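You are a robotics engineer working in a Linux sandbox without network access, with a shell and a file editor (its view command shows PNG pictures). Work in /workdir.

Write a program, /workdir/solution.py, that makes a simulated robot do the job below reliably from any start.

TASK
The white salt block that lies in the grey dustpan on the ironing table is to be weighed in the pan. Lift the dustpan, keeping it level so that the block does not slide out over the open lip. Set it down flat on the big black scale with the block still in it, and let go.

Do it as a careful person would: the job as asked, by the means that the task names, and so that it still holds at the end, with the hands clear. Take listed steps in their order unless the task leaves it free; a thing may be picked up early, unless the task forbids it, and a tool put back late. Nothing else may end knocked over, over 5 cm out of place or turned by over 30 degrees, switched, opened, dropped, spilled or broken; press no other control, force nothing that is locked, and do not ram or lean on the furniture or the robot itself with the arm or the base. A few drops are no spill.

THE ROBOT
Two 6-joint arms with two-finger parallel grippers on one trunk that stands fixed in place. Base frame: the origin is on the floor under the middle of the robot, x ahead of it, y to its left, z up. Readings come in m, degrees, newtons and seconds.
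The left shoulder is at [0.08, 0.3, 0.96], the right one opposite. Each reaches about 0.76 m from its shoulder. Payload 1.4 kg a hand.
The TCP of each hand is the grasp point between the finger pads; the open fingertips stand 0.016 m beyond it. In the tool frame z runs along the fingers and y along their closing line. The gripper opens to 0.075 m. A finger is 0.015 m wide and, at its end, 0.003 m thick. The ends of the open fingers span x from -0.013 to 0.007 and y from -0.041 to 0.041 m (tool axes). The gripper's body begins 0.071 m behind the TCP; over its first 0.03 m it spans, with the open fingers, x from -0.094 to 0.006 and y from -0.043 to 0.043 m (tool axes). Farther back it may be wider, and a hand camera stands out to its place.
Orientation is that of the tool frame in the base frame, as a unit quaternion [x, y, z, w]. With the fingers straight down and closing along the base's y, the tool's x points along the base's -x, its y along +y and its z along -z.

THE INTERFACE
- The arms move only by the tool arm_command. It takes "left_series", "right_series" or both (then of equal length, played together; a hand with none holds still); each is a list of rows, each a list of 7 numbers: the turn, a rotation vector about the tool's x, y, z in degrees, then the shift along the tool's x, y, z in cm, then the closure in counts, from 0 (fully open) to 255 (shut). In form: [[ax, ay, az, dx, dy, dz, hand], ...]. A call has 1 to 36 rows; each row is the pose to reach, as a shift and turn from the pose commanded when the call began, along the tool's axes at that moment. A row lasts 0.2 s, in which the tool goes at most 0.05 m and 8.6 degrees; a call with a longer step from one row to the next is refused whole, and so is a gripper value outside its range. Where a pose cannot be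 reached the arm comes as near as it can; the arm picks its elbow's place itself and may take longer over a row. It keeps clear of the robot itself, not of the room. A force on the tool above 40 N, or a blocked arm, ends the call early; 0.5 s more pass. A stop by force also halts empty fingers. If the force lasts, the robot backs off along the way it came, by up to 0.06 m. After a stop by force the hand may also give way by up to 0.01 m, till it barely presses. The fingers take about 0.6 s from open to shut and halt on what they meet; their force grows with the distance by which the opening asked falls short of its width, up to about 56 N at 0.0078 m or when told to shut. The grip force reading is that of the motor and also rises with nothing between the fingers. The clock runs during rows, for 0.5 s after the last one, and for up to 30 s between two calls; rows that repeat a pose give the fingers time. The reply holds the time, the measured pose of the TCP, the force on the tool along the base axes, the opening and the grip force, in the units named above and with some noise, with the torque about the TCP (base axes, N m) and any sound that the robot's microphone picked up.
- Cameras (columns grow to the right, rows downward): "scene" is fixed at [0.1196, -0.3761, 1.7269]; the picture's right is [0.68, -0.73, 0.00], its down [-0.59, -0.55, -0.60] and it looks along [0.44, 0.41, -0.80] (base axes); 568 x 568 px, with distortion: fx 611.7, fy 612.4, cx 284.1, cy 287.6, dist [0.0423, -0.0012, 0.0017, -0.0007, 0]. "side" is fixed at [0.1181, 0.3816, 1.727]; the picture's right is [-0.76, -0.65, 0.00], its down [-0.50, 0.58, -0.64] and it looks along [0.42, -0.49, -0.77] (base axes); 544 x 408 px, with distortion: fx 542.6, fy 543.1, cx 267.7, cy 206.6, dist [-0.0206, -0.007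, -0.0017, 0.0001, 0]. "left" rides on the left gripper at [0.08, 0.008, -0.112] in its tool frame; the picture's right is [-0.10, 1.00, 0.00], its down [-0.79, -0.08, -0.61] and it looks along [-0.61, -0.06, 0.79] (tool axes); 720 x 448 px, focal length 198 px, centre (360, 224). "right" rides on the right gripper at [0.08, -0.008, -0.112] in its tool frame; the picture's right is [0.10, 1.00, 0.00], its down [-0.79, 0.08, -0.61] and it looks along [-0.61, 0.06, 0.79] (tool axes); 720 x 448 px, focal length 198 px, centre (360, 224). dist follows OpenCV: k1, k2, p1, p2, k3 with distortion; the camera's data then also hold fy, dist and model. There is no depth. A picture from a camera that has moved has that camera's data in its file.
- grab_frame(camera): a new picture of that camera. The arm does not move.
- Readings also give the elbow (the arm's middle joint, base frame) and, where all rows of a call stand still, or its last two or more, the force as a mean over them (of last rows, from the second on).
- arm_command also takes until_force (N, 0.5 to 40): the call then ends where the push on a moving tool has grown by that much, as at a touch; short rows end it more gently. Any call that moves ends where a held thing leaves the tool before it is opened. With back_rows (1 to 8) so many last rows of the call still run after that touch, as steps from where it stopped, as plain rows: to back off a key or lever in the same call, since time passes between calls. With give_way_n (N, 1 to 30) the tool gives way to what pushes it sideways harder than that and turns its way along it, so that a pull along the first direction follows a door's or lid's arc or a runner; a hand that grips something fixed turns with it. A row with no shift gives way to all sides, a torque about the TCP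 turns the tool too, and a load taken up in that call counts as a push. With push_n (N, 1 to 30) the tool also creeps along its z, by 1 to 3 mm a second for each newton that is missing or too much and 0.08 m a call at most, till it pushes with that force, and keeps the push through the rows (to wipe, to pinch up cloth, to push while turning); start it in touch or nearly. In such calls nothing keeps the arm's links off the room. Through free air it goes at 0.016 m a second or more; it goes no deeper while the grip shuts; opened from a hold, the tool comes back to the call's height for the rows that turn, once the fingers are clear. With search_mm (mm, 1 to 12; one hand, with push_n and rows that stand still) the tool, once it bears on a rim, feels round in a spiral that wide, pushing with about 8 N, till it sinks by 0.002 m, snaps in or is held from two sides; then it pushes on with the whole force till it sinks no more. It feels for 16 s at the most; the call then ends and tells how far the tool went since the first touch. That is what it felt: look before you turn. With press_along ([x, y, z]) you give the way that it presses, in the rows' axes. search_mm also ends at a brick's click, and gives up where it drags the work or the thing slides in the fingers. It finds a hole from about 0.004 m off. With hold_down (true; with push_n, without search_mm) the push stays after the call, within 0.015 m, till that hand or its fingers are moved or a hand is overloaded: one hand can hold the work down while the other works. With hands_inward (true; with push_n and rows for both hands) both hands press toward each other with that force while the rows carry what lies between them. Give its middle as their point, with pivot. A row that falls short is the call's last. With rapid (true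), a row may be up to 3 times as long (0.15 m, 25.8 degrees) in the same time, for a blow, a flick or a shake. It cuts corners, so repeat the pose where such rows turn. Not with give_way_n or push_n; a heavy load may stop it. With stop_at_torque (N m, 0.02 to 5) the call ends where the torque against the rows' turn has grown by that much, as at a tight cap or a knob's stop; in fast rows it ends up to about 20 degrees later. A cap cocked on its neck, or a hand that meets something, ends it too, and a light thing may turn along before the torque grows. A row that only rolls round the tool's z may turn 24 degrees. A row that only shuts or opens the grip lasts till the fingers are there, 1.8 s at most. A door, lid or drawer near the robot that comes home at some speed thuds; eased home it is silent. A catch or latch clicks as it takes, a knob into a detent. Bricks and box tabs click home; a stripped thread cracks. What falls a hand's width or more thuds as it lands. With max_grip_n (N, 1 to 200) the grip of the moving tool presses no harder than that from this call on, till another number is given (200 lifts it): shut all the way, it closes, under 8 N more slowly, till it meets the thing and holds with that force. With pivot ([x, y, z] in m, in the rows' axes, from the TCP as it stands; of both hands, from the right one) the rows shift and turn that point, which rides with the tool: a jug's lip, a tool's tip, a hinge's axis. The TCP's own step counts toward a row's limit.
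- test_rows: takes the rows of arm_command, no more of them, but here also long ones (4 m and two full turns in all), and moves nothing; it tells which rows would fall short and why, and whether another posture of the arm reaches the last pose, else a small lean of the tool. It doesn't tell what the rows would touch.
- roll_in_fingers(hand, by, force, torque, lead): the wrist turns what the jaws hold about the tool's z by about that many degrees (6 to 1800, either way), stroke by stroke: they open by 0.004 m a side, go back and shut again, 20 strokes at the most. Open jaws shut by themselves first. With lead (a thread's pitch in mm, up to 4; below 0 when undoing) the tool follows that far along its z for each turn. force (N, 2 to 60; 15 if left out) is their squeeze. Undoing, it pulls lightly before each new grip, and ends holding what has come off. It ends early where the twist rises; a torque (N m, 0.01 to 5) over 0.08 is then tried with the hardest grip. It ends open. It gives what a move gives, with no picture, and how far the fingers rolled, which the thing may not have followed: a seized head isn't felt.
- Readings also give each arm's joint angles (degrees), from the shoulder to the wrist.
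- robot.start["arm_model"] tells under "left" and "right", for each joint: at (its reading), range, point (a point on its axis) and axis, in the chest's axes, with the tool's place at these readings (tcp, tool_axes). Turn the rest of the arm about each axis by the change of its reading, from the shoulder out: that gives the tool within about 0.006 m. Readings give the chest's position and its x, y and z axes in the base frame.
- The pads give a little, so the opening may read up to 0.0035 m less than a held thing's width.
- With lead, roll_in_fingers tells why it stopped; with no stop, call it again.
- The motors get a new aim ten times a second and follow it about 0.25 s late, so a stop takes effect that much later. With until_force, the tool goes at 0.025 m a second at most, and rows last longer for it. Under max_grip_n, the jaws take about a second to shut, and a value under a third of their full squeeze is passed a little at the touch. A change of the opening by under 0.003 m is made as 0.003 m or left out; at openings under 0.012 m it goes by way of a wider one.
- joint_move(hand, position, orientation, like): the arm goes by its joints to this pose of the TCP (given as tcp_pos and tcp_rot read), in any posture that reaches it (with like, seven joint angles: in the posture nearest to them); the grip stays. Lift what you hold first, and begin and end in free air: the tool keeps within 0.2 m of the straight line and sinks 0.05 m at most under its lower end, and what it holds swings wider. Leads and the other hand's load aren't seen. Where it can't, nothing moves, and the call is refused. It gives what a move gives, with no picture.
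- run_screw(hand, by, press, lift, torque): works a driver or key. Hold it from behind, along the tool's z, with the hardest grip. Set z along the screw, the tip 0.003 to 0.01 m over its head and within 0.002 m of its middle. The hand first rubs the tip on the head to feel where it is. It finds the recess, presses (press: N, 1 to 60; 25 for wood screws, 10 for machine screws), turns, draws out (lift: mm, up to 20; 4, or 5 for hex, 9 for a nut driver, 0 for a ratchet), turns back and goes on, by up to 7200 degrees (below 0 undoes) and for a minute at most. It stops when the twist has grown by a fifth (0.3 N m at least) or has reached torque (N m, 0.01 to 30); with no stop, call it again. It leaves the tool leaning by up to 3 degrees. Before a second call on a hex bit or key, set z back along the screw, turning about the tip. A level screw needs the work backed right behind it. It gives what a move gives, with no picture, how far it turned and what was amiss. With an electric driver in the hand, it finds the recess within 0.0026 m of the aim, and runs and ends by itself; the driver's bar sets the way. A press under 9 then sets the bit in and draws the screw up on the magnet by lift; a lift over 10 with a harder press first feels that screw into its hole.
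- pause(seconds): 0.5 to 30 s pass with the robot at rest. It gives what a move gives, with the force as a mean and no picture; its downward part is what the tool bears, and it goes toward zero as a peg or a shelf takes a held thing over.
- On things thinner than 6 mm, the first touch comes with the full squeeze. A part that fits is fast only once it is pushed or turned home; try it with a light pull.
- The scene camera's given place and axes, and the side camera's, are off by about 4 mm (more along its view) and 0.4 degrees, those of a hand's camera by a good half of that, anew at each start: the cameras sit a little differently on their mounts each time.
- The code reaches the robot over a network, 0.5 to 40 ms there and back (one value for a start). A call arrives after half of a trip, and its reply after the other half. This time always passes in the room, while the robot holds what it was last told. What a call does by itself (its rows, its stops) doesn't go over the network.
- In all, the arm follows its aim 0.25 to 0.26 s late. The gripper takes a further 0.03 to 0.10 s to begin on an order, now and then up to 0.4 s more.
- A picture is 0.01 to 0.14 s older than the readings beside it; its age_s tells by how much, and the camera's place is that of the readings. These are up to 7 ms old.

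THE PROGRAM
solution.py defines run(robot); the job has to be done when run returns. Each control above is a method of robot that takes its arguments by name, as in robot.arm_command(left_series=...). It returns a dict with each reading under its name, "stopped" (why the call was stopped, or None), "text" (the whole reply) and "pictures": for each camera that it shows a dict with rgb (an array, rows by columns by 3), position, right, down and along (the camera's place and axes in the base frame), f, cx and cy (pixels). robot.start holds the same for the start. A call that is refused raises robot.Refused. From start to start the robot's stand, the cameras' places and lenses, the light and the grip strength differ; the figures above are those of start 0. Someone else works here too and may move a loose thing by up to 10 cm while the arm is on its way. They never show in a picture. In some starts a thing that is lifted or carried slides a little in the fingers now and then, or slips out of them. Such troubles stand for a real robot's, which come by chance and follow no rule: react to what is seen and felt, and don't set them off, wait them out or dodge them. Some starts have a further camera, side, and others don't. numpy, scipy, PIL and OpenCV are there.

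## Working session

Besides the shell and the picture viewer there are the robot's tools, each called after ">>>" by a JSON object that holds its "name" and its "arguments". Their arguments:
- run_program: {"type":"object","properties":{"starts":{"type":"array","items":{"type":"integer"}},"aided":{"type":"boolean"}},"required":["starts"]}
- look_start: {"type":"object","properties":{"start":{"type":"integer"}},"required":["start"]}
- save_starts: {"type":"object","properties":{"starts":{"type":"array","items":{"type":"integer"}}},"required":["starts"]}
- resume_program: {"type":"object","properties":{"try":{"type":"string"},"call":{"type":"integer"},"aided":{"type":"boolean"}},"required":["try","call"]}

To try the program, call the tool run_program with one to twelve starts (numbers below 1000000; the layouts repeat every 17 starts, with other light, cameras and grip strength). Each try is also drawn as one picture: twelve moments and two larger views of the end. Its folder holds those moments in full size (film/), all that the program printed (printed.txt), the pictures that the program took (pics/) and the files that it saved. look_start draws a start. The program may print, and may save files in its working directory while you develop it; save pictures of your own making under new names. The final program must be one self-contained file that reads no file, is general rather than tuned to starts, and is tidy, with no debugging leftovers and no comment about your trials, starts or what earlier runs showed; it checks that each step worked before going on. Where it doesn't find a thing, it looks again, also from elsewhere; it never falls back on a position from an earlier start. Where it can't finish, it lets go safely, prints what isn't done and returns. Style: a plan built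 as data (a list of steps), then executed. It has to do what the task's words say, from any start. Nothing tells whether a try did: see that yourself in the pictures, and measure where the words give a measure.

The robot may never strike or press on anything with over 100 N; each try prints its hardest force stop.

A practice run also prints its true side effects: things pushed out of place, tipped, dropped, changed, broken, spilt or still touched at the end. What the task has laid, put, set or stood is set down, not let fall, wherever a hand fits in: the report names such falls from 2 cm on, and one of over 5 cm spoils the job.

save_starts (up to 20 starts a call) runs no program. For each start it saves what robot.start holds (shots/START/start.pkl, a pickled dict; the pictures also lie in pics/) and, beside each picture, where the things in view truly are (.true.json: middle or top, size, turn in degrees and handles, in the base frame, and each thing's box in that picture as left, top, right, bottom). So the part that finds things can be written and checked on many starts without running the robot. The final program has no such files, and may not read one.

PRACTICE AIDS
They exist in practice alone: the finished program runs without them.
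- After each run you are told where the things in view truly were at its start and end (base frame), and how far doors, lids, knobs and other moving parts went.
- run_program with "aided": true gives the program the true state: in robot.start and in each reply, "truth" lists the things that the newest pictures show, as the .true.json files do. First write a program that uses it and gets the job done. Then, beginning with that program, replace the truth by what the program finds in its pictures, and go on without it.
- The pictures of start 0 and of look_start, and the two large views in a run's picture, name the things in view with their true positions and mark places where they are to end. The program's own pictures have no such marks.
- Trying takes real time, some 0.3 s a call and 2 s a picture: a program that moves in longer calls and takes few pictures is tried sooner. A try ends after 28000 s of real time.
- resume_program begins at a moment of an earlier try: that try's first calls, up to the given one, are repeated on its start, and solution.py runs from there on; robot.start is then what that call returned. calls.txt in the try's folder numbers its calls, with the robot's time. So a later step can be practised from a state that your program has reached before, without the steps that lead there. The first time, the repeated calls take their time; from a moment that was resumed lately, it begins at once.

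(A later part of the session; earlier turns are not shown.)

>>> {"name": "run_program", "arguments": {"starts": [1,3,4,6,7,8,9,11], "aided": true}}

```text
start 1: the program ran to its end; ended at 74 s after 75 calls; force stops 0; side effects: none; picture: runs/011_start1/film.png
truly, at the start (base frame, m): dustpan middle [0.472, -0.22, 0.918], turned 0.0 degrees; bathroom scale pan top [0.502, 0.12, 0.91], turned 90.0 degrees; clothes peg middle [0.486, 0.401, 0.889], turned -89.0 degrees; clothes peg jaw middle [0.495, 0.405, 0.889], turned to -0.0 degrees (shut 0.0, open 17.0); salt block middle [0.51, -0.22, 0.912], turned 90.0 degrees; clothes peg middle [0.514, 0.399, 0.889], turned -92.0 degrees; clothes peg jaw middle [0.522, 0.402, 0.889], turned to -0.0 degrees (shut 0.0, open 17.0); clothes peg middle [0.543, 0.392, 0.889], turned -91.0 degrees; clothes peg jaw middle [0.551, 0.395, 0.889], turned to -0.0 degrees (shut 0.0, open 17.0); clothes peg jaw middle [0.495, 0.489, 0.889], turned to -0.0 degrees (shut 0.0, open 17.0); clothes peg middle [0.514, 0.483, 0.889], turned -93.0 degrees; clothes peg middle [0.57, 0.389, 0.889], turned -87.0 degrees; bathroom scale middle [0.52, 0.12, 0.898], turned 90.0 degrees; peg box middle [0.558, 0.43, 0.9], turned -90.0 degrees; clothes peg jaw middle [0.523, 0.486, 0.889], turned to -0.0 degrees (shut 0.0, open 17.0); clothes peg jaw middle [0.578, 0.393, 0.889], turned to -0.0 degrees (shut 0.0, open 17.0)
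truly, at the end (base frame, m): dustpan middle [0.444, 0.124, 0.942], turned 0.0 degrees; bathroom scale pan top [0.502, 0.12, 0.91], turned 90.0 degrees; clothes peg middle [0.486, 0.401, 0.889], turned -89.0 degrees; clothes peg jaw middle [0.495, 0.405, 0.889], turned to -0.0 degrees (shut 0.0, open 17.0); clothes peg jaw middle [0.495, 0.489, 0.889], turned to -0.0 degrees (shut 0.0, open 17.0); powder scale tare button middle [0.452, 0.625, 0.899], slid to -0.0 (shut 0.0, open 0.002); clothes peg middle [0.514, 0.399, 0.889], turned -92.0 degrees; clothes peg middle [0.514, 0.483, 0.889], turned -93.0 degrees; clothes peg jaw middle [0.522, 0.402, 0.889], turned to -0.0 degrees (shut 0.0, open 17.0); clothes peg jaw middle [0.523, 0.486, 0.889], turned to -0.0 degrees (shut 0.0, open 17.0); clothes peg middle [0.542, 0.48, 0.889], turned -92.0 degrees; clothes peg middle [0.543, 0.392, 0.889], turned -91.0 degrees; clothes peg jaw middle [0.551, 0.483, 0.889], turned to -0.0 degrees (shut 0.0, open 17.0); clothes peg jaw middle [0.551, 0.395, 0.889], turned to -0.0 degrees (shut 0.0, open 17.0); peg box middle [0.558, 0.43, 0.9], turned -90.0 degrees; clothes peg middle [0.57, 0.479, 0.889], turned -87.0 degrees
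truly, parts that move: clothes peg jaw turns from 0 (shut) to 17 (open) degrees: -0 at the start, -0 to -0 on the way, -0 at the end; clothes peg jaw turns from 0 (shut) to 17 (open) degrees: -0 at the start, -0 to -0 on the way, -0 at the end; clothes peg jaw turns from 0 (shut) to 17 (open) degrees: -0 at the start, -0 to -0 on the way, -0 at the end; clothes peg jaw turns from 0 (shut) to 17 (open) degrees: -0 at the start, -0 to -0 on the way, -0 at the end; clothes peg jaw turns from 0 (shut) to 17 (open) degrees: -0 at the start, -0 to -0 on the way, -0 at the end; clothes peg jaw turns from 0 (shut) to 17 (open) degrees: -0 at the start, -0 to -0 on the way, -0 at the end; powder scale tare button slides from 0 (shut) to 2 (open) mm: -0 at the start, -0 to -0 on the way, -0 at the end; clothes peg jaw turns from 0 (shut) to 17 (open) degrees: -0 at the start, -0 to -0 on the way, -0 at the end
Done: the pan lies flat on the scale with the block in it, and the hands are clear.
cpu 20 time 74 calls 75

start 3: the program ran to its end; ended at 82 s after 75 calls; force stops 0; side effects: none; picture: runs/011_start3/film.png
truly, at the start (base frame, m): dustpan middle [0.522, -0.17, 0.918], turned 0.0 degrees; bathroom scale pan top [0.552, 0.17, 0.91], turned 90.0 degrees; clothes peg jaw middle [0.545, 0.455, 0.889], turned to -0.0 degrees (shut 0.0, open 17.0); salt block middle [0.56, -0.17, 0.912], turned 90.0 degrees; bathroom scale middle [0.57, 0.17, 0.898], turned 90.0 degrees; clothes peg middle [0.564, 0.449, 0.889], turned -92.0 degrees; clothes peg jaw middle [0.572, 0.452, 0.889], turned to -0.0 degrees (shut 0.0, open 17.0); clothes peg middle [0.593, 0.442, 0.889], turned -91.0 degrees; clothes peg jaw middle [0.601, 0.445, 0.889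], turned to -0.0 degrees (shut 0.0, open 17.0); clothes peg jaw middle [0.545, 0.539, 0.889], turned to -0.0 degrees (shut 0.0, open 17.0); clothes peg middle [0.62, 0.439, 0.889], turned -87.0 degrees; clothes peg middle [0.564, 0.533, 0.889], turned -93.0 degrees; peg box middle [0.608, 0.48, 0.9], turned -90.0 degrees; clothes peg jaw middle [0.628, 0.443, 0.889], turned to -0.0 degrees (shut 0.0, open 17.0); clothes peg jaw middle [0.573, 0.536, 0.889], turned to -0.0 degrees (shut 0.0, open 17.0); clothes peg middle [0.592, 0.53, 0.889], turned -92.0 degrees
truly, at the end (base frame, m): dustpan middle [0.495, 0.168, 0.942], turned 6.0 degrees; bathroom scale pan top [0.552, 0.17, 0.91], turned 90.0 degrees; clothes peg jaw middle [0.545, 0.455, 0.889], turned to -0.0 degrees (shut 0.0, open 17.0); clothes peg jaw middle [0.545, 0.539, 0.889], turned to -0.0 degrees (shut 0.0, open 17.0); clothes peg middle [0.564, 0.449, 0.889], turned -92.0 degrees; powder scale tare button middle [0.502, 0.675, 0.899], slid to -0.0 (shut 0.0, open 0.002); clothes peg jaw middle [0.572, 0.452, 0.889], turned to -0.0 degrees (shut 0.0, open 17.0); clothes peg middle [0.564, 0.533, 0.889], turned -93.0 degrees; clothes peg jaw middle [0.573, 0.536, 0.889], turned to -0.0 degrees (shut 0.0, open 17.0); clothes peg middle [0.593, 0.442, 0.889], turned -91.0 degrees; clothes peg middle [0.592, 0.53, 0.889], turned -92.0 degrees; clothes peg jaw middle [0.601, 0.445, 0.889], turned to -0.0 degrees (shut 0.0, open 17.0); peg box middle [0.608, 0.48, 0.9], turned -90.0 degrees; clothes peg jaw middle [0.601, 0.533, 0.889], turned to -0.0 degrees (shut 0.0, open 17.0)
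truly, parts that move: clothes peg jaw turns from 0 (shut) to 17 (open) degrees: -0 at the start, -0 to -0 on the way, -0 at the end; clothes peg jaw turns from 0 (shut) to 17 (open) degrees: -0 at the start, -0 to -0 on the way, -0 at the end; clothes peg jaw turns from 0 (shut) to 17 (open) degrees: -0 at the start, -0 to -0 on the way, -0 at the end; clothes peg jaw turns from 0 (shut) to 17 (open) degrees: -0 at the start, -0 to -0 on the way, -0 at the end; clothes peg jaw turns from 0 (shut) to 17 (open) degrees: -0 at the start, -0 to -0 on the way, -0 at the end; clothes peg jaw turns from 0 (shut) to 17 (open) degrees: -0 at the start, -0 to -0 on the way, -0 at the end; powder scale tare button slides from 0 (shut) to 2 (open) mm: -0 at the start, -0 to -0 on the way, -0 at the end; clothes peg jaw turns from 0 (shut) to 17 (open) degrees: -0 at the start, -0 to -0 on the way, -0 at the end
Done: the pan lies flat on the scale with the block in it, and the hands are clear.
cpu 25 time 82 calls 75

start 4: the program ran to its end; ended at 72 s after 47 calls; force stops 0; side effects: none; picture: runs/011_start4/film.png
truly, at the start (base frame, m): dustpan middle [0.472, -0.22, 0.918], turned 0.0 degrees; bathroom scale pan top [0.502, 0.12, 0.91], turned 90.0 degrees; clothes peg jaw middle [0.495, 0.405, 0.889], turned to -0.0 degrees (shut 0.0, open 17.0); salt block middle [0.51, -0.22, 0.912], turned 90.0 degrees; clothes peg middle [0.514, 0.399, 0.889], turned -92.0 degrees; clothes peg jaw middle [0.522, 0.402, 0.889], turned to -0.0 degrees (shut 0.0, open 17.0); clothes peg middle [0.543, 0.392, 0.889], turned -91.0 degrees; clothes peg jaw middle [0.551, 0.395, 0.889], turned to -0.0 degrees (shut 0.0, open 17.0); clothes peg jaw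 middle [0.495, 0.489, 0.889], turned to -0.0 degrees (shut 0.0, open 17.0); clothes peg middle [0.57, 0.389, 0.889], turned -87.0 degrees; clothes peg middle [0.514, 0.483, 0.889], turned -93.0 degrees; bathroom scale middle [0.52, 0.12, 0.898], turned 90.0 degrees; peg box middle [0.558, 0.43, 0.9], turned -90.0 degrees; clothes peg jaw middle [0.523, 0.486, 0.889], turned to -0.0 degrees (shut 0.0, open 17.0); clothes peg jaw middle [0.578, 0.393, 0.889], turned to -0.0 degrees (shut 0.0, open 17.0); clothes peg middle [0.542, 0.48, 0.889], turned -92.0 degrees
truly, at the end (base frame, m): dustpan middle [0.469, -0.22, 0.918], turned 0.0 degrees; bathroom scale pan top [0.502, 0.12, 0.91], turned 90.0 degrees; salt block middle [0.508, -0.221, 0.912], turned 91.0 degrees; powder scale tare button middle [0.452, 0.625, 0.899], slid to -0.0 (shut 0.0, open 0.002); clothes peg jaw middle [0.495, 0.489, 0.889], turned to -0.0 degrees (shut 0.0, open 17.0); clothes peg jaw middle [0.495, 0.405, 0.889], turned to -0.0 degrees (shut 0.0, open 17.0); clothes peg middle [0.514, 0.483, 0.889], turned -93.0 degrees; clothes peg middle [0.514, 0.399, 0.889], turned -92.0 degrees; clothes peg jaw middle [0.523, 0.486, 0.889], turned to -0.0 degrees (shut 0.0, open 17.0); clothes peg jaw middle [0.522, 0.402, 0.889], turned to -0.0 degrees (shut 0.0, open 17.0); clothes peg middle [0.542, 0.48, 0.889], turned -92.0 degrees; clothes peg middle [0.543, 0.392, 0.889], turned -91.0 degrees; clothes peg jaw middle [0.551, 0.483, 0.889], turned to -0.0 degrees (shut 0.0, open 17.0); clothes peg jaw middle [0.551, 0.395, 0.889], turned to -0.0 degrees (shut 0.0, open 17.0); peg box middle [0.558, 0.43, 0.9], turned -90.0 degrees; clothes peg middle [0.57, 0.479, 0.889], turned -87.0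 degrees
truly, parts that move: clothes peg jaw turns from 0 (shut) to 17 (open) degrees: -0 at the start, -0 to -0 on the way, -0 at the end; clothes peg jaw turns from 0 (shut) to 17 (open) degrees: -0 at the start, -0 to -0 on the way, -0 at the end; clothes peg jaw turns from 0 (shut) to 17 (open) degrees: -0 at the start, -0 to -0 on the way, -0 at the end; clothes peg jaw turns from 0 (shut) to 17 (open) degrees: -0 at the start, -0 to -0 on the way, -0 at the end; clothes peg jaw turns from 0 (shut) to 17 (open) degrees: -0 at the start, -0 to -0 on the way, -0 at the end; clothes peg jaw turns from 0 (shut) to 17 (open) degrees: -0 at the start, -0 to -0 on the way, -0 at the end; powder scale tare button slides from 0 (shut) to 2 (open) mm: -0 at the start, -0 to -0 on the way, -0 at the end; clothes peg jaw turns from 0 (shut) to 17 (open) degrees: -0 at the start, -0 to -0 on the way, -0 at the end
Could not lift the pan: stopped in row 7 (right hand): the held thing left the tool; the commanded pose is now
Could not bring a hand over the handle: the hand is not over the handle.
Not done: the pan with the block in it has not been seen lying flat on the scale.
cpu 24 time 72 calls 47

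start 6: the program ran to its end; ended at 88 s after 82 calls; force stops 0; side effects: none; picture: runs/011_start6/film.png
truly, at the start (base frame, m): dustpan middle [0.522, -0.17, 0.918], turned 0.0 degrees; bathroom scale pan top [0.552, 0.17, 0.91], turned 90.0 degrees; clothes peg jaw middle [0.545, 0.455, 0.889], turned to -0.0 degrees (shut 0.0, open 17.0); salt block middle [0.56, -0.17, 0.912], turned 90.0 degrees; bathroom scale middle [0.57, 0.17, 0.898], turned 90.0 degrees; clothes peg middle [0.564, 0.449, 0.889], turned -92.0 degrees; clothes peg jaw middle [0.572, 0.452, 0.889], turned to -0.0 degrees (shut 0.0, open 17.0); clothes peg middle [0.593, 0.442, 0.889], turned -91.0 degrees; clothes peg jaw middle [0.601, 0.445, 0.889], turned to -0.0 degrees (shut 0.0, open 17.0); clothes peg jaw middle [0.545, 0.539, 0.889], turned to -0.0 degrees (shut 0.0, open 17.0); clothes peg middle [0.62, 0.439, 0.889], turned -87.0 degrees; clothes peg middle [0.564, 0.533, 0.889], turned -93.0 degrees; peg box middle [0.608, 0.48, 0.9], turned -90.0 degrees; clothes peg jaw middle [0.628, 0.443, 0.889], turned to -0.0 degrees (shut 0.0, open 17.0); clothes peg jaw middle [0.573, 0.536, 0.889], turned to -0.0 degrees (shut 0.0, open 17.0); clothes peg middle [0.592, 0.53, 0.889], turned -92.0 degrees
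truly, at the end (base frame, m): dustpan middle [0.498, 0.157, 0.942], turned 8.0 degrees; bathroom scale pan top [0.552, 0.17, 0.91], turned 90.0 degrees; clothes peg jaw middle [0.545, 0.455, 0.889], turned to -0.0 degrees (shut 0.0, open 17.0); clothes peg jaw middle [0.545, 0.539, 0.889], turned to -0.0 degrees (shut 0.0, open 17.0); clothes peg middle [0.564, 0.449, 0.889], turned -92.0 degrees; powder scale tare button middle [0.502, 0.675, 0.899], slid to -0.0 (shut 0.0, open 0.002); clothes peg jaw middle [0.572, 0.452, 0.889], turned to -0.0 degrees (shut 0.0, open 17.0); clothes peg middle [0.564, 0.533, 0.889], turned -93.0 degrees; clothes peg jaw middle [0.573, 0.536, 0.889], turned to -0.0 degrees (shut 0.0, open 17.0); clothes peg middle [0.593, 0.442, 0.889], turned -91.0 degrees; clothes peg middle [0.592, 0.53, 0.889], turned -92.0 degrees; clothes peg jaw middle [0.601, 0.445, 0.889], turned to -0.0 degrees (shut 0.0, open 17.0); clothes peg jaw middle [0.601, 0.533, 0.889], turned to -0.0 degrees (shut 0.0, open 17.0); peg box middle [0.608, 0.48, 0.9], turned -90.0 degrees
truly, parts that move: clothes peg jaw turns from 0 (shut) to 17 (open) degrees: -0 at the start, -0 to -0 on the way, -0 at the end; clothes peg jaw turns from 0 (shut) to 17 (open) degrees: -0 at the start, -0 to -0 on the way, -0 at the end; clothes peg jaw turns from 0 (shut) to 17 (open) degrees: -0 at the start, -0 to -0 on the way, -0 at the end; clothes peg jaw turns from 0 (shut) to 17 (open) degrees: -0 at the start, -0 to -0 on the way, -0 at the end; clothes peg jaw turns from 0 (shut) to 17 (open) degrees: -0 at the start, -0 to -0 on the way, -0 at the end; clothes peg jaw turns from 0 (shut) to 17 (open) degrees: -0 at the start, -0 to -0 on the way, -0 at the end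; powder scale tare button slides from 0 (shut) to 2 (open) mm: -0 at the start, -0 to -0 on the way, -0 at the end; clothes peg jaw turns from 0 (shut) to 17 (open) degrees: -0 at the start, -0 to -0 on the way, -0 at the end
Could not set the pan down: the pan does not come to lie flat.
Done: the pan lies flat on the scale with the block in it, and the hands are clear.
cpu 22 time 88 calls 82

start 7: the program ran to its end; ended at 72 s after 69 calls; force stops 0; side effects: none; picture: runs/011_start7/film.png
truly, at the start (base frame, m): dustpan middle [0.472, -0.22, 0.918], turned 0.0 degrees; bathroom scale pan top [0.502, 0.12, 0.91], turned 90.0 degrees; clothes peg middle [0.486, 0.401, 0.889], turned -89.0 degrees; clothes peg jaw middle [0.495, 0.405, 0.889], turned to -0.0 degrees (shut 0.0, open 17.0); salt block middle [0.51, -0.22, 0.912], turned 90.0 degrees; clothes peg middle [0.514, 0.399, 0.889], turned -92.0 degrees; clothes peg jaw middle [0.522, 0.402, 0.889], turned to -0.0 degrees (shut 0.0, open 17.0); clothes peg middle [0.543, 0.392, 0.889], turned -91.0 degrees; clothes peg middle [0.487, 0.485, 0.889], turned -88.0 degrees; clothes peg jaw middle [0.551, 0.395, 0.889], turned to -0.0 degrees (shut 0.0, open 17.0); clothes peg jaw middle [0.495, 0.489, 0.889], turned to -0.0 degrees (shut 0.0, open 17.0); bathroom scale middle [0.52, 0.12, 0.898], turned 90.0 degrees; clothes peg middle [0.57, 0.389, 0.889], turned -87.0 degrees; clothes peg middle [0.514, 0.483, 0.889], turned -93.0 degrees; peg box middle [0.558, 0.43, 0.9], turned -90.0 degrees; clothes peg jaw middle [0.523, 0.486, 0.889], turned to -0.0 degrees (shut 0.0, open 17.0)
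truly, at the end (base frame, m): dustpan middle [0.442, 0.119, 0.942], turned 1.0 degrees; bathroom scale pan top [0.502, 0.12, 0.91], turned 90.0 degrees; clothes peg middle [0.486, 0.401, 0.889], turned -89.0 degrees; clothes peg middle [0.487, 0.485, 0.889], turned -88.0 degrees; clothes peg jaw middle [0.495, 0.405, 0.889], turned to -0.0 degrees (shut 0.0, open 17.0); clothes peg jaw middle [0.495, 0.489, 0.889], turned to -0.0 degrees (shut 0.0, open 17.0); powder scale tare button middle [0.452, 0.625, 0.899], slid to -0.0 (shut 0.0, open 0.002); clothes peg middle [0.514, 0.399, 0.889], turned -92.0 degrees; clothes peg middle [0.514, 0.483, 0.889], turned -93.0 degrees; clothes peg jaw middle [0.523, 0.486, 0.889], turned to -0.0 degrees (shut 0.0, open 17.0); clothes peg jaw middle [0.522, 0.402, 0.889], turned to -0.0 degrees (shut 0.0, open 17.0); clothes peg middle [0.542, 0.48, 0.889], turned -92.0 degrees; clothes peg middle [0.543, 0.392, 0.889], turned -91.0 degrees; clothes peg jaw middle [0.551, 0.483, 0.889], turned to -0.0 degrees (shut 0.0, open 17.0); clothes peg jaw middle [0.551, 0.395, 0.889], turned to -0.0 degrees (shut 0.0, open 17.0); peg box middle [0.558, 0.43, 0.9], turned -90.0 degrees
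truly, parts that move: clothes peg jaw turns from 0 (shut) to 17 (open) degrees: -0 at the start, -0 to -0 on the way, -0 at the end; clothes peg jaw turns from 0 (shut) to 17 (open) degrees: -0 at the start, -0 to -0 on the way, -0 at the end; clothes peg jaw turns from 0 (shut) to 17 (open) degrees: -0 at the start, -0 to -0 on the way, -0 at the end; clothes peg jaw turns from 0 (shut) to 17 (open) degrees: -0 at the start, -0 to -0 on the way, -0 at the end; clothes peg jaw turns from 0 (shut) to 17 (open) degrees: -0 at the start, -0 to -0 on the way, -0 at the end; powder scale tare button slides from 0 (shut) to 2 (open) mm: -0 at the start, -0 to -0 on the way, -0 at the end; clothes peg jaw turns from 0 (shut) to 17 (open) degrees: -0 at the start, -0 to -0 on the way, -0 at the end; clothes peg jaw turns from 0 (shut) to 17 (open) degrees: -0 at the start, -0 to -0 on the way, -0 at the end
Done: the pan lies flat on the scale with the block in it, and the hands are clear.
cpu 20 time 72 calls 69

start 8: the program ran to its end; ended at 75 s after 75 calls; force stops 0; side effects: none; picture: runs/011_start8/film.png
truly, at the start (base frame, m): dustpan middle [0.472, -0.17, 0.918], turned 0.0 degrees; bathroom scale pan top [0.502, 0.17, 0.91], turned 90.0 degrees; salt block middle [0.51, -0.17, 0.912], turned 90.0 degrees; clothes peg jaw middle [0.495, 0.455, 0.889], turned to -0.0 degrees (shut 0.0, open 17.0); bathroom scale middle [0.52, 0.17, 0.898], turned 90.0 degrees; clothes peg middle [0.514, 0.449, 0.889], turned -92.0 degrees; clothes peg jaw middle [0.522, 0.452, 0.889], turned to -0.0 degrees (shut 0.0, open 17.0); clothes peg middle [0.543, 0.442, 0.889], turned -91.0 degrees; clothes peg jaw middle [0.551, 0.445, 0.889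], turned to -0.0 degrees (shut 0.0, open 17.0); clothes peg middle [0.57, 0.439, 0.889], turned -87.0 degrees; clothes peg jaw middle [0.578, 0.443, 0.889], turned to -0.0 degrees (shut 0.0, open 17.0); peg box middle [0.558, 0.48, 0.9], turned -90.0 degrees; clothes peg middle [0.598, 0.447, 0.889], turned -90.0 degrees; clothes peg middle [0.542, 0.53, 0.889], turned -92.0 degrees; clothes peg jaw middle [0.606, 0.451, 0.889], turned to -0.0 degrees (shut 0.0, open 17.0); clothes peg jaw middle [0.551, 0.533, 0.889], turned to -0.0 degrees (shut 0.0, open 17.0)
truly, at the end (base frame, m): dustpan middle [0.443, 0.174, 0.942], turned 1.0 degrees; bathroom scale pan top [0.502, 0.17, 0.91], turned 90.0 degrees; clothes peg jaw middle [0.495, 0.455, 0.889], turned to -0.0 degrees (shut 0.0, open 17.0); clothes peg jaw middle [0.495, 0.539, 0.889], turned to -0.0 degrees (shut 0.0, open 17.0); clothes peg middle [0.514, 0.449, 0.889], turned -92.0 degrees; clothes peg jaw middle [0.522, 0.452, 0.889], turned to -0.0 degrees (shut 0.0, open 17.0); clothes peg middle [0.514, 0.533, 0.889], turned -93.0 degrees; powder scale tare button middle [0.452, 0.675, 0.899], slid to -0.0 (shut 0.0, open 0.002); clothes peg jaw middle [0.523, 0.536, 0.889], turned to -0.0 degrees (shut 0.0, open 17.0); clothes peg middle [0.543, 0.442, 0.889], turned -91.0 degrees; clothes peg middle [0.542, 0.53, 0.889], turned -92.0 degrees; clothes peg jaw middle [0.551, 0.445, 0.889], turned to -0.0 degrees (shut 0.0, open 17.0); clothes peg jaw middle [0.551, 0.533, 0.889], turned to -0.0 degrees (shut 0.0, open 17.0); peg box middle [0.558, 0.48, 0.9], turned -90.0 degrees; clothes peg middle [0.57, 0.439, 0.889], turned -87.0 degrees; clothes peg middle [0.57, 0.529, 0.889], turned -87.0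 degrees
truly, parts that move: clothes peg jaw turns from 0 (shut) to 17 (open) degrees: -0 at the start, -0 to -0 on the way, -0 at the end; clothes peg jaw turns from 0 (shut) to 17 (open) degrees: -0 at the start, -0 to -0 on the way, -0 at the end; clothes peg jaw turns from 0 (shut) to 17 (open) degrees: -0 at the start, -0 to -0 on the way, -0 at the end; clothes peg jaw turns from 0 (shut) to 17 (open) degrees: -0 at the start, -0 to -0 on the way, -0 at the end; clothes peg jaw turns from 0 (shut) to 17 (open) degrees: -0 at the start, -0 to -0 on the way, -0 at the end; clothes peg jaw turns from 0 (shut) to 17 (open) degrees: -0 at the start, -0 to -0 on the way, -0 at the end; powder scale tare button slides from 0 (shut) to 2 (open) mm: -0 at the start, -0 to -0 on the way, -0 at the end; clothes peg jaw turns from 0 (shut) to 17 (open) degrees: -0 at the start, -0 to -0 on the way, -0 at the end
Done: the pan lies flat on the scale with the block in it, and the hands are clear.
cpu 21 time 74 calls 75

start 9: the program ran to its end; ended at 75 s after 75 calls; force stops 0; side effects: none; picture: runs/011_start9/film.png
truly, at the start (base frame, m): dustpan middle [0.522, -0.17, 0.918], turned 0.0 degrees; bathroom scale pan top [0.552, 0.17, 0.91], turned 90.0 degrees; clothes peg jaw middle [0.545, 0.455, 0.889], turned to -0.0 degrees (shut 0.0, open 17.0); salt block middle [0.56, -0.17, 0.912], turned 90.0 degrees; bathroom scale middle [0.57, 0.17, 0.898], turned 90.0 degrees; clothes peg middle [0.564, 0.449, 0.889], turned -92.0 degrees; clothes peg jaw middle [0.572, 0.452, 0.889], turned to -0.0 degrees (shut 0.0, open 17.0); clothes peg middle [0.593, 0.442, 0.889], turned -91.0 degrees; clothes peg jaw middle [0.601, 0.445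, 0.889], turned to -0.0 degrees (shut 0.0, open 17.0); clothes peg jaw middle [0.545, 0.539, 0.889], turned to -0.0 degrees (shut 0.0, open 17.0); clothes peg middle [0.62, 0.439, 0.889], turned -87.0 degrees; clothes peg middle [0.564, 0.533, 0.889], turned -93.0 degrees; peg box middle [0.608, 0.48, 0.9], turned -90.0 degrees; clothes peg jaw middle [0.628, 0.443, 0.889], turned to -0.0 degrees (shut 0.0, open 17.0); clothes peg jaw middle [0.573, 0.536, 0.889], turned to -0.0 degrees (shut 0.0, open 17.0); clothes peg middle [0.592, 0.53, 0.889], turned -92.0 degrees
truly, at the end (base frame, m): dustpan middle [0.491, 0.163, 0.942], turned 6.0 degrees; bathroom scale pan top [0.552, 0.17, 0.91], turned 90.0 degrees; clothes peg jaw middle [0.545, 0.455, 0.889], turned to -0.0 degrees (shut 0.0, open 17.0); clothes peg jaw middle [0.545, 0.539, 0.889], turned to -0.0 degrees (shut 0.0, open 17.0); clothes peg middle [0.564, 0.449, 0.889], turned -92.0 degrees; powder scale tare button middle [0.502, 0.675, 0.899], slid to -0.0 (shut 0.0, open 0.002); clothes peg jaw middle [0.572, 0.452, 0.889], turned to -0.0 degrees (shut 0.0, open 17.0); clothes peg middle [0.564, 0.533, 0.889], turned -93.0 degrees; clothes peg jaw middle [0.573, 0.536, 0.889], turned to -0.0 degrees (shut 0.0, open 17.0); clothes peg middle [0.593, 0.442, 0.889], turned -91.0 degrees; clothes peg middle [0.592, 0.53, 0.889], turned -92.0 degrees; clothes peg jaw middle [0.601, 0.445, 0.889], turned to -0.0 degrees (shut 0.0, open 17.0)
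truly, parts that move: clothes peg jaw turns from 0 (shut) to 17 (open) degrees: -0 at the start, -0 to -0 on the way, -0 at the end; clothes peg jaw turns from 0 (shut) to 17 (open) degrees: -0 at the start, -0 to -0 on the way, -0 at the end; clothes peg jaw turns from 0 (shut) to 17 (open) degrees: -0 at the start, -0 to -0 on the way, -0 at the end; clothes peg jaw turns from 0 (shut) to 17 (open) degrees: -0 at the start, -0 to -0 on the way, -0 at the end; clothes peg jaw turns from 0 (shut) to 17 (open) degrees: -0 at the start, -0 to -0 on the way, -0 at the end; clothes peg jaw turns from 0 (shut) to 17 (open) degrees: -0 at the start, -0 to -0 on the way, -0 at the end; powder scale tare button slides from 0 (shut) to 2 (open) mm: -0 at the start, -0 to -0 on the way, -0 at the end; iron heat dial turns from 0 (shut) to 270 (open) degrees: 0 at the start, 0 to 0 on the way, 0 at the end
Done: the pan lies flat on the scale with the block in it, and the hands are clear.
cpu 19 time 75 calls 75

start 11: the program ran to its end; ended at 113 s after 88 calls; force stops 0; side effects: none; picture: runs/011_start11/film.png
truly, at the start (base frame, m): dustpan middle [0.472, -0.17, 0.918], turned 0.0 degrees; bathroom scale pan top [0.502, 0.17, 0.91], turned 90.0 degrees; clothes peg middle [0.486, 0.451, 0.889], turned -89.0 degrees; salt block middle [0.51, -0.17, 0.912], turned 90.0 degrees; clothes peg jaw middle [0.495, 0.455, 0.889], turned to -0.0 degrees (shut 0.0, open 17.0); bathroom scale middle [0.52, 0.17, 0.898], turned 90.0 degrees; clothes peg middle [0.514, 0.449, 0.889], turned -92.0 degrees; clothes peg jaw middle [0.522, 0.452, 0.889], turned to -0.0 degrees (shut 0.0, open 17.0); clothes peg middle [0.543, 0.442, 0.889], turned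 -91.0 degrees; clothes peg middle [0.57, 0.439, 0.889], turned -87.0 degrees; clothes peg jaw middle [0.578, 0.443, 0.889], turned to -0.0 degrees (shut 0.0, open 17.0); peg box middle [0.558, 0.48, 0.9], turned -90.0 degrees; clothes peg middle [0.598, 0.447, 0.889], turned -90.0 degrees; clothes peg jaw middle [0.606, 0.451, 0.889], turned to -0.0 degrees (shut 0.0, open 17.0); clothes peg middle [0.57, 0.529, 0.889], turned -87.0 degrees; clothes peg jaw middle [0.579, 0.533, 0.889], turned to -0.0 degrees (shut 0.0, open 17.0)
truly, at the end (base frame, m): dustpan middle [0.455, -0.119, 0.918], turned 7.0 degrees; bathroom scale pan top [0.502, 0.17, 0.91], turned 90.0 degrees; salt block middle [0.496, -0.115, 0.912], turned 96.0 degrees; clothes peg middle [0.486, 0.451, 0.889], turned -89.0 degrees; clothes peg jaw middle [0.495, 0.455, 0.889], turned to -0.0 degrees (shut 0.0, open 17.0); clothes peg middle [0.514, 0.449, 0.889], turned -92.0 degrees; clothes peg jaw middle [0.522, 0.452, 0.889], turned to -0.0 degrees (shut 0.0, open 17.0); clothes peg middle [0.543, 0.442, 0.889], turned -91.0 degrees; bathroom scale middle [0.52, 0.17, 0.898], turned 90.0 degrees; clothes peg middle [0.542, 0.53, 0.889], turned -92.0 degrees; peg box middle [0.558, 0.48, 0.9], turned -90.0 degrees; clothes peg jaw middle [0.551, 0.533, 0.889], turned to -0.0 degrees (shut 0.0, open 17.0); clothes peg middle [0.57, 0.439, 0.889], turned -87.0 degrees; clothes peg jaw middle [0.578, 0.443, 0.889], turned to -0.0 degrees (shut 0.0, open 17.0); clothes peg middle [0.57, 0.529, 0.889], turned -87.0 degrees; clothes peg jaw middle [0.579, 0.533, 0.889], turned to -0.0 degrees (shut 0.0, open 17.0)
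truly, parts that move: clothes peg jaw turns from 0 (shut) to 17 (open) degrees: -0 at the start, -0 to -0 on the way, -0 at the end; clothes peg jaw turns from 0 (shut) to 17 (open) degrees: -0 at the start, -0 to -0 on the way, -0 at the end; clothes peg jaw turns from 0 (shut) to 17 (open) degrees: -0 at the start, -0 to -0 on the way, -0 at the end; clothes peg jaw turns from 0 (shut) to 17 (open) degrees: -0 at the start, -0 to -0 on the way, -0 at the end; clothes peg jaw turns from 0 (shut) to 17 (open) degrees: -0 at the start, -0 to -0 on the way, -0 at the end; clothes peg jaw turns from 0 (shut) to 17 (open) degrees: -0 at the start, -0 to -0 on the way, -0 at the end; clothes peg jaw turns from 0 (shut) to 17 (open) degrees: -0 at the start, -0 to -0 on the way, -0 at the end; iron heat dial turns from 0 (shut) to 270 (open) degrees: 0 at the start, 0 to 0 on the way, 0 at the end
Could not lift the pan: stopped in row 7 (right hand): the held thing left the tool; the commanded pose is now
Could not lift the pan: the pan does not come up level.
Not done: the pan with the block in it has not been seen lying flat on the scale.
cpu 39 time 114 calls 88
```

```bash
cd /workdir; for s in 1 3 4 6 7 8 9 11; do echo "== $s"; f=$(find runs/011_start$s -name log.txt); grep sight_h $f | sed -n '1p;4p' | cut -c1-150 | sed 's/toG.*err/err/'; grep watch_l $f | sed 's/.*err/err/; s/|.*//' | sed -n '1p;3p;6p;9p;11p'; done
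```

```text
== 1
 22.1 #11 sight_h err [-5  1  6 -1 -3  2] off [ 1.2 -2.7  1.7 -1.4  0.9 -1.2] F[ 0 -1 -1] P78 P67 P73
 30.0 #19 sight_h err [-6  1  6 -1 -2  2] off [ 1.1 -2.9  2.4 -1.7  0.9 -1.7] F[2 2 3] P66
err [-6  1  6 -1 -2  2] lead 3/10 w21.6 g58 F[0 0 3] 
err [-6  0  2 -2 -1  1] lead 79/80 w21.6 g57 F[  0  -1 -10] 
err [-9  1  8 -1 -1  2] lead 66/65 w21.6 g57 F[-2 -4 -8] 
err [-12   3   4   0   0   2] lead 55/57 w21.6 g57 F[-3 -6 -9] 
err [-12   3   2   0   0   2] lead 53/57 w21.6 g57 F[-3 -8 -9] 
== 3
 21.8 #11 sight_h err [ 0  2  8  1 -3 -3] off [ 0.6 -1.4  0.5 -1.2  1.9  3.3] F[ 0 -1 -1] P71 P69 P65
 31.8 #19 sight_h err [-2 -1  9  2 -2 -2] off [ 0.2 -2.1  1.  -0.6  1.3  2.7] F[0 2 3] P62
err [-2 -1  8  2 -1 -2] lead 4/12 w21.6 g59 F[0 0 2] 
err [-2 -2  6  2 -1 -2] lead 81/76 w21.8 g60 F[  0  -1 -10] 
err [-6 -1 12  2  0 -2] lead 70/63 w21.8 g60 F[-4 -4 -7] 
err [-7  0  9  2  0 -1] lead 61/56 w21.8 g59 F[ 1  2 -4] 
err [-7  2  7  2  1 -2] lead 62/58 w21.8 g60 F[ -4 -11  -9] 
== 4
 19.7 #11 sight_h err [ 4  3 -2  0  1 -1] off [ 0.2  2.1 -1.8  1.   0.3  0.9] F[-1 -2 -2] P76 P68 P74
 27.3 #19 sight_h err [ 7  4 -4  0  2  0] off [ 0.1  3.2 -3.3  2.4 -0.1  0.7] F[0 1 3] P69
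err [ 7  4 -4  0  2  0] lead 4/10 w21.4 g57 F[0 1 2] 
== 6
 23.7 #11 sight_h err [ 2 -4 -4 -3  1  0] off [ 0.3  1.2 -0.7  1.   2.1 -1.4] F[-3 -2 -2] P64 P78 P76
 31.7 #19 sight_h err [ 0 -5 -6 -3  2  0] off [ 0.2  1.5 -1.2  1.9  1.5 -1.9] F[0 1 2] P69
err [ 1 -5 -8 -3  2  0] lead 5/5 w21.5 g53 F[0 1 1] 
err [  0  -6 -10  -3   2   0] lead 81/90 w21.5 g53 F[  0  -2 -10] 
err [ 0 -8 -3 -3  2  0] lead 65/70 w21.5 g53 F[-3 -6 -9] 
err [ 2 -8 -2 -4  1  1] lead 63/66 w21.5 g53 F[-3 -8 -8] 
err [ 3 -6  1 -5  1  0] lead 9/12 w21.5 g52 F[3 7 6] 
== 7
 20.7 #11 sight_h err [-6  4 -2  2 -1  0] off [ 0.7 -2.   2.3 -1.3 -0.4  1.6] F[-1 -3 -4] P75 P76 P72
err [-4  4 -1  1  0  0] lead 3/6 w21.7 g53 F[-1  0  1] 
err [-5  4 -1  1  1  0] lead 72/75 w21.7 g54 F[ 4  1 -6] 
err [-5  6  0  2  1  0] lead 61/62 w21.7 g54 F[-3 -6 -7] 
err [-5  6 -4  1  2  0] lead 54/59 w21.7 g54 F[-1 -7 -8] 
err [-5  5 -4  1  1  0] lead 5/8 w21.7 g53 F[-2 -2  0] 
== 8
 23.8 #11 sight_h err [ 4 -1  4 -1  1  1] off [-0.2  1.6 -2.4  1.5  0.1 -1.7] F[0 0 0] P79 P68 P69
 31.1 #19 sight_h err [ 5 -1  4 -2  1  1] off [-0.7  1.3 -3.2  3.4 -0.8 -2.1] F[1 0 2] P63
err [ 6 -1  2 -2  2  1] lead 5/10 w21.4 g52 F[0 1 2] 
err [ 4 -4 -3 -2  2  1] lead 74/75 w21.4 g53 F[ 2  1 -8] 
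err [ 5 -6 -2 -2  2  1] lead 60/62 w21.4 g53 F[-3 -5 -8] 
err [ 6 -4  3 -2  3  1] lead 54/50 w21.4 g52 F[-2 -7 -7] 
err [ 8 -3  0 -4  2  1] lead 53/51 w21.4 g52 F[ -4 -15  -8] 
== 9
 21.9 #11 sight_h err [10 -3 -6  0  2  2] off [-1.5  2.5 -1.7  0.1 -1.9 -2.9] F[ 2 -1  2] P79 P65 P73
 29.8 #19 sight_h err [12 -3 -8 -1  2  2] off [-1.9  3.4 -3.1  1.2 -2.9 -3.3] F[0 0 3] P68
err [11 -2 -7 -2  3  2] lead 3/12 w21.8 g57 F[0 2 2] 
err [ 9  0 -8 -2  4  2] lead 81/85 w21.8 g57 F[  0  -1 -10] 
err [11 -2 -9 -2  3  2] lead 70/75 w21.8 g57 F[-2 -4 -6] 
err [11  0 -8 -3  4  2] lead 63/68 w21.8 g58 F[-3 -6 -7] 
err [ 12   0 -10  -3   4   2] lead 61/68 w21.8 g58 F[ -3 -10 -10] 
== 11
 22.2 #11 sight_h err [ 2  2 -9 -1  2  0] off [-0.1  1.7 -0.1  0.2 -0.5 -0.2] F[-2 -3 -2] P71 P81 P74
 30.1 #19 sight_h err [  3   2 -10  -1   2   1] off [-0.4  2.9 -1.7  1.1 -1.1 -0.6] F[3 2 2] P69
err [  3   2 -11  -1   3   1] lead 3/10 w21.4 g50 F[-2  2  0] 
err [12 53 60  5  1  1] lead 3/84 w21.4 g49 F[-2 -1  0] 
err [13 52 60  5  2  1] lead 12/75 w21.6 g49 F[-2 -3  3] 
err [ 3  2 -4  0  2  0] lead 37/36 w21.9 g50 F[-5 -6  7] 
```

```bash
cd /workdir; for s in 4 11; do echo "== $s"; cat $(find runs/011_start$s -name log.txt) | cut -c1-250 | sed 's/  */ /g'; done; echo; tail -8 $(find runs/011_start6 -name log.txt) | cut -c1-250| sed 's/  */ /g'
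```

```text
== 4
 8.2 #6 survey pan [ 431 -217 886][ 0.2 0.2 -0.1] scale [522 125 909][0.1 0. 0. ] | [ 472 -220 918] y0.0 t0 z[0.886, 0.95] | [520 120 898] y90.0 t0 z[0.886, 0.91] | blk [ 510 -220 912] y90.0 t0 z[0.889, 0.935] P77 P69 P77 P70 S80 S88
 19.7 #11 sight_h toG [-43.4 0.2 146.9 -0.3 19.4 -0.5] err [ 4 3 -2 0 1 -1] off [ 0.2 2.1 -1.8 1. 0.3 0.9] F[-1 -2 -2] P76 P68 P74
 23.9 #15 sight_h toG [-16. -0.9 64. 0.1 0.2 -0.1] err [ 6 3 -5 0 1 -1] off [ 0.2 2.9 -1.7 0.2 0.3 0.7] F[4 1 3] P76 P69 P68
 26.3 #17 sight_h toG [2.7 1.2 7.2 0.2 0.7 0.2] err [ 7 4 -4 0 2 0] off [ 0.2 3.2 -3.1 2. -0.2 0.6] F[1 0 2] P68
 27.3 #19 sight_h toG [0.4 0.1 0.5 0.4 0. 0. ] err [ 7 4 -4 0 2 0] off [ 0.1 3.2 -3.3 2.4 -0.1 0.7] F[0 1 3] P69
 29.3 #23 watch_l pan [ 431 -218 885][ 0.3 0.2 -0.1] hold [ 0.2 2.1 -0. 0.3 0.2 0.1] err [ 7 4 -4 0 2 0] lead 4/10 w21.4 g57 F[0 1 2] | [ 472 -221 918] y0.0 t0 z[0.886, 0.95] P75 P76 P67 S80 S88
 33.7 #27 watch_l pan [ 426 -217 889][ 0.2 0.5 -0.1] hold [ 0.3 2.1 -1. 0.3 0.7 0.3] err [ 4 6 -6 0 4 0] lead 76/79 w21.4 g57 F[ 0 0 -8] | [ 468 -222 919] y0.0 t0 z[0.886, 0.952] P70 P73 P68 S80 S88
 !! call 28 stopped in row 7 (right hand): the held thing left the tool; the commanded pose is now the measured one
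Could not lift the pan: stopped in row 7 (right hand): the held thing left the tool; the commanded pose is now the measured one.
 47.1 #35 survey pan [ 373 -155 960][ 3.4 -5.3 5.1] scale [523 125 909][0.1 0. 0. ] | [ 469 -220 918] y0.0 t0 z[0.886, 0.95] | [520 120 898] y90.0 t0 z[0.886, 0.91] | blk [ 508 -221 912] y91.0 t0 z[0.889, 0.935] P23 P31 P38 P52 S80 S88
 55.4 #40 sight_h toG [-111.6 39.1 210.8 4.6 9.9 4.1] err [-73 33 60 5 -4 3] off [ 12. -3.1 -12. 12. 7.7 12. ] F[2 0 1] P17 P53 P36 P53 P38 P75
 63.7 #44 sight_h toG [-37.5 -19.1 61.9 0.3 0.2 -0.4] err [-55 55 62 5 -4 3] off [ 12. -10. -7.8 12. 9.9 12. ] F[0 1 1] P20 P50 P36 P51 P37 P67
Could not bring a hand over the handle: the hand is not over the handle.
Not done: the pan with the block in it has not been seen lying flat on the scale.
cpu 24 time 72 calls 47
== 11
 8.1 #6 survey pan [ 425 -166 882][ 0.2 0.2 -0.2] scale [518 174 906][-0.1 0. 0. ] | [ 472 -170 918] y0.0 t0 z[0.886, 0.95] | [520 170 898] y90.0 t0 z[0.886, 0.91] | blk [ 510 -170 912] y90.0 t0 z[0.889, 0.935] P74 P80 P74 P79 S72 S59
 22.2 #11 sight_h toG [-46.7 -1.4 140.3 -1. 19.4 0.1] err [ 2 2 -9 -1 2 0] off [-0.1 1.7 -0.1 0.2 -0.5 -0.2] F[-2 -3 -2] P71 P81 P74
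 26.5 #15 sight_h toG [-16.2 0.5 64. 0.2 0.1 0.2] err [ 3 1 -11 -1 2 0] off [-0.4 2.4 -0.3 -0.4 -0.5 -0.4] F[4 2 2] P72 P81 P67
 29.1 #17 sight_h toG [3.1 3.9 6. 0.1 0.3 0.3] err [ 3 2 -10 -1 3 1] off [-0.5 2.9 -1.8 1.4 -1.1 -0.6] F[-1 1 3] P68
 30.1 #19 sight_h toG [ 0. 0.4 -1.2 0. 0.2 0.3] err [ 3 2 -10 -1 2 1] off [-0.4 2.9 -1.7 1.1 -1.1 -0.6] F[3 2 2] P69
 32.0 #23 watch_l pan [ 425 -166 881][ 0.1 -0.1 -0.2] hold [ 0.3 1. -1.3 0. 0.5 0.1] err [ 3 2 -11 -1 3 1] lead 3/10 w21.4 g50 F[-2 2 0] | [ 472 -170 918] y0.0 t0 z[0.886, 0.95] P71 P73 P77 S72 S58
 36.2 #27 watch_l pan [ 422 -167 885][ 0.1 0.1 -0.3] hold [ 0. 0.6 -1.9 -0. 0.8 0.2] err [ 2 2 -13 -1 4 1] lead 71/82 w21.4 g50 F[ 2 0 -8] | [ 469 -172 919] y0.0 t0 z[0.886, 0.953] P68 P73 P77 S72 S58
 !! call 28 stopped in row 7 (right hand): the held thing left the tool; the commanded pose is now the measured one
Could not lift the pan: stopped in row 7 (right hand): the held thing left the tool; the commanded pose is now the measured one.
 49.8 #35 survey pan [ 435 -111 954][ 2.7 -5.1 6.3] scale [518 173 906][-0.1 0. 0. ] | [ 469 -170 918] y0.0 t0 z[0.886, 0.95] | [520 170 898] y90.0 t0 z[0.886, 0.91] | blk [ 509 -170 912] y90.0 t0 z[0.889, 0.935] P24 P25 P42 P55 S71 S58
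 58.7 #40 sight_h toG [-52.3 24.6 213.4 5.8 10.2 4.2] err [-7 24 56 6 -4 4] off [ 2.7 1.6 -11.7 3.5 -2.5 0.9] F[-1 -3 -3] P27 P55 P31 P55 P62
 65.2 #44 sight_h toG [-28.5 3.1 60.2 0.3 0.4 -0.1] err [10 44 56 5 -3 4] off [ 4.1 1.9 -11.3 4.5 -1.2 2.4] F[2 2 3] P29 P58 P33 P58 P66
 69.0 #46 sight_h toG [-4.1 3.7 12.2 0.2 0.9 -0.1] err [14 51 59 5 -2 4] off [ 4.5 1.2 -12. 8. -1.4 2.9] F[0 3 3] P70
 70.1 #48 sight_h toG [-3.3 0.8 1.3 0.7 -0.9 0.4] err [14 52 59 5 -3 4] off [ 4.7 0.4 -12. 7.7 -1. 3.2] F[0 2 3] P69
 71.0 #50 sight_h toG [-0.9 -1.4 -1.4 0.2 -0.2 0.3] err [15 52 59 5 -3 4] off [ 4.7 0.3 -12. 7.7 -1.3 3.1] F[-5 -2 1] P69
 73.0 #54 watch_l pan [ 431 -113 953][ 0.5 -1.8 5.4] hold [ 0.3 0.7 -1.5 0.1 0.6 -0.1] err [12 53 60 5 1 1] lead 3/84 w21.4 g49 F[-2 -1 0] | [ 469 -170 918] y0.0 t0 z[0.886, 0.95] P71 P34 P51 P50 P58 S72 S58
 78.7 #58 watch_l pan [ 430 -110 959][ 0.5 -2.2 5.5] hold [ 0.2 0.7 -2. 0.2 1. 0.1] err [11 56 60 5 1 1] lead 72/50 w21.4 g49 F[ 2 0 -10] | [ 467 -171 920] y0.0 t0 z[0.888, 0.952] P68 P26 P59 P51 P59 S72 S58
 83.1 #62 watch_l pan [ 449 -104 954][ 0.5 -5.7 5.1] hold [ 0.8 0.4 -1.2 -1. 0.5 0.3] err [13 54 60 4 2 1] lead 35/61 w21.6 g50 F[-2 -3 1] | [ 483 -163 921] y1.0 t4 z[0.877, 0.965] P73 P32 P55 P49 P51 S72 S58
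 86.6 #66 watch_l pan [ 453 -103 953][ 0.4 -6.8 5.4] hold [ 0.6 0. -1.2 -1.7 0.4 0.5] err [13 52 60 5 2 1] lead 12/75 w21.6 g49 F[-2 -3 3] | [ 487 -160 922] y1.0 t6 z[0.873, 0.971] P72 P33 P58 P50 P58 S72 S58
 90.4 #70 watch_l pan [ 454 -103 950][ 0.2 -7.2 5.3] hold [ 0.7 0.4 -1. -2.1 0.4 0.5] err [13 50 59 5 2 0] lead 13/92 w21.8 g49 F[-4 -4 7] | [ 488 -159 923] y1.0 t6 z[0.872, 0.973] P72 P31 P57 P49 P57 S72 S58
 93.9 #74 watch_l pan [ 456 -102 949][ 0.3 -8.2 5. ] hold [ 0.7 0.4 -1.3 -3. 0.8 0.4] err [14 50 58 4 2 0] lead 29/105 w21.8 g50 F[-5 -7 6] | [ 489 -157 923] y1.0 t7 z[0.87, 0.976] P73 P28 P59 P49 P60 S72 S58
 97.0 #78 watch_l pan [ 447 -148 886][ 1.4 -7.5 0.6] hold [ 0.1 -0.2 -1.1 -4. 1. 0.5] err [ 3 2 -4 0 2 0] lead 37/36 w21.9 g50 F[-5 -6 7] | [ 492 -154 923] y1.0 t7 z[0.87, 0.977] P73 P30 P58 P62 P58 S72 S58
102.5 #82 watch_l pan [ 439 -118 896][ 3. -0.1 -4.3] hold [ 0.3 0.1 -1.3 -3. 0.9 0.7] err [ 4 2 -6 -1 3 0] lead 7/12 w21.8 g50 F[-2 -4 -3] | [ 486 -120 927] y3.0 t4 z[0.886, 0.969] P75 P69 P71 S67 S53
Could not lift the pan: the pan does not come up level.
Not done: the pan with the block in it has not been seen lying flat on the scale.
cpu 39 time 114 calls 88

 57.4 #59 watch_l pan [451 160 923][ 4.8 -1.6 -0.6] hold [ 0.5 0.2 1. 0.2 -0.1 0.2] err [ 5 -6 0 -5 1 0] lead 62/62 w21.5 g53 F[-3 -9 -9] | [494 165 951] y5.0 t2 z[0.913, 0.988] P79 P70 P69 S66 S59
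 62.9 #64 watch_l pan [450 160 915][ 5.4 -1.1 -1.2] hold [ 0.1 -0.2 0.4 0.3 0.1 0.1] err [ 3 -6 1 -5 1 0] lead 9/12 w21.5 g52 F[3 7 6] | [493 166 943] y5.0 t1 z[0.907, 0.978] P74 P73 P71 S67 S57
 64.6 #68 watch_l pan [450 160 915][ 5.4 -1.2 -1.4] hold [ 0.1 0.1 0.5 0.6 0.1 -0. ] err [ 3 -6 2 -5 1 0] lead 17/20 w21.5 g53 F[1 5 6] | [493 166 943] y5.0 t1 z[0.907, 0.979] P74 P73 P72 S66 S57
 66.2 #72 watch_l pan [451 159 915][ 5.4 -1.5 -1.5] hold [-0.1 0.4 0.8 1.1 0.1 0. ] err [ 3 -6 3 -6 0 0] lead 25/28 w21.5 g53 F[-1 6 8] | [493 166 943] y5.0 t2 z[0.906, 0.98] P73 P72 P72 S67 S58
Could not set the pan down: the pan does not come to lie flat.
 87.6 #82 survey pan [455 149 913][ 8.1 0.1 -0.4] scale [571 168 905][-0.5 0. 0. ] | [498 157 942] y8.0 t0 z[0.91, 0.974] | [570 170 898] y90.0 t0 z[0.886, 0.91] | blk [535 162 936] y98.0 t0 z[0.913, 0.959] P77 P66 S73 S53
Done: the pan lies flat on the scale with the block in it, and the hands are clear.
cpu 22 time 88 calls 82
```

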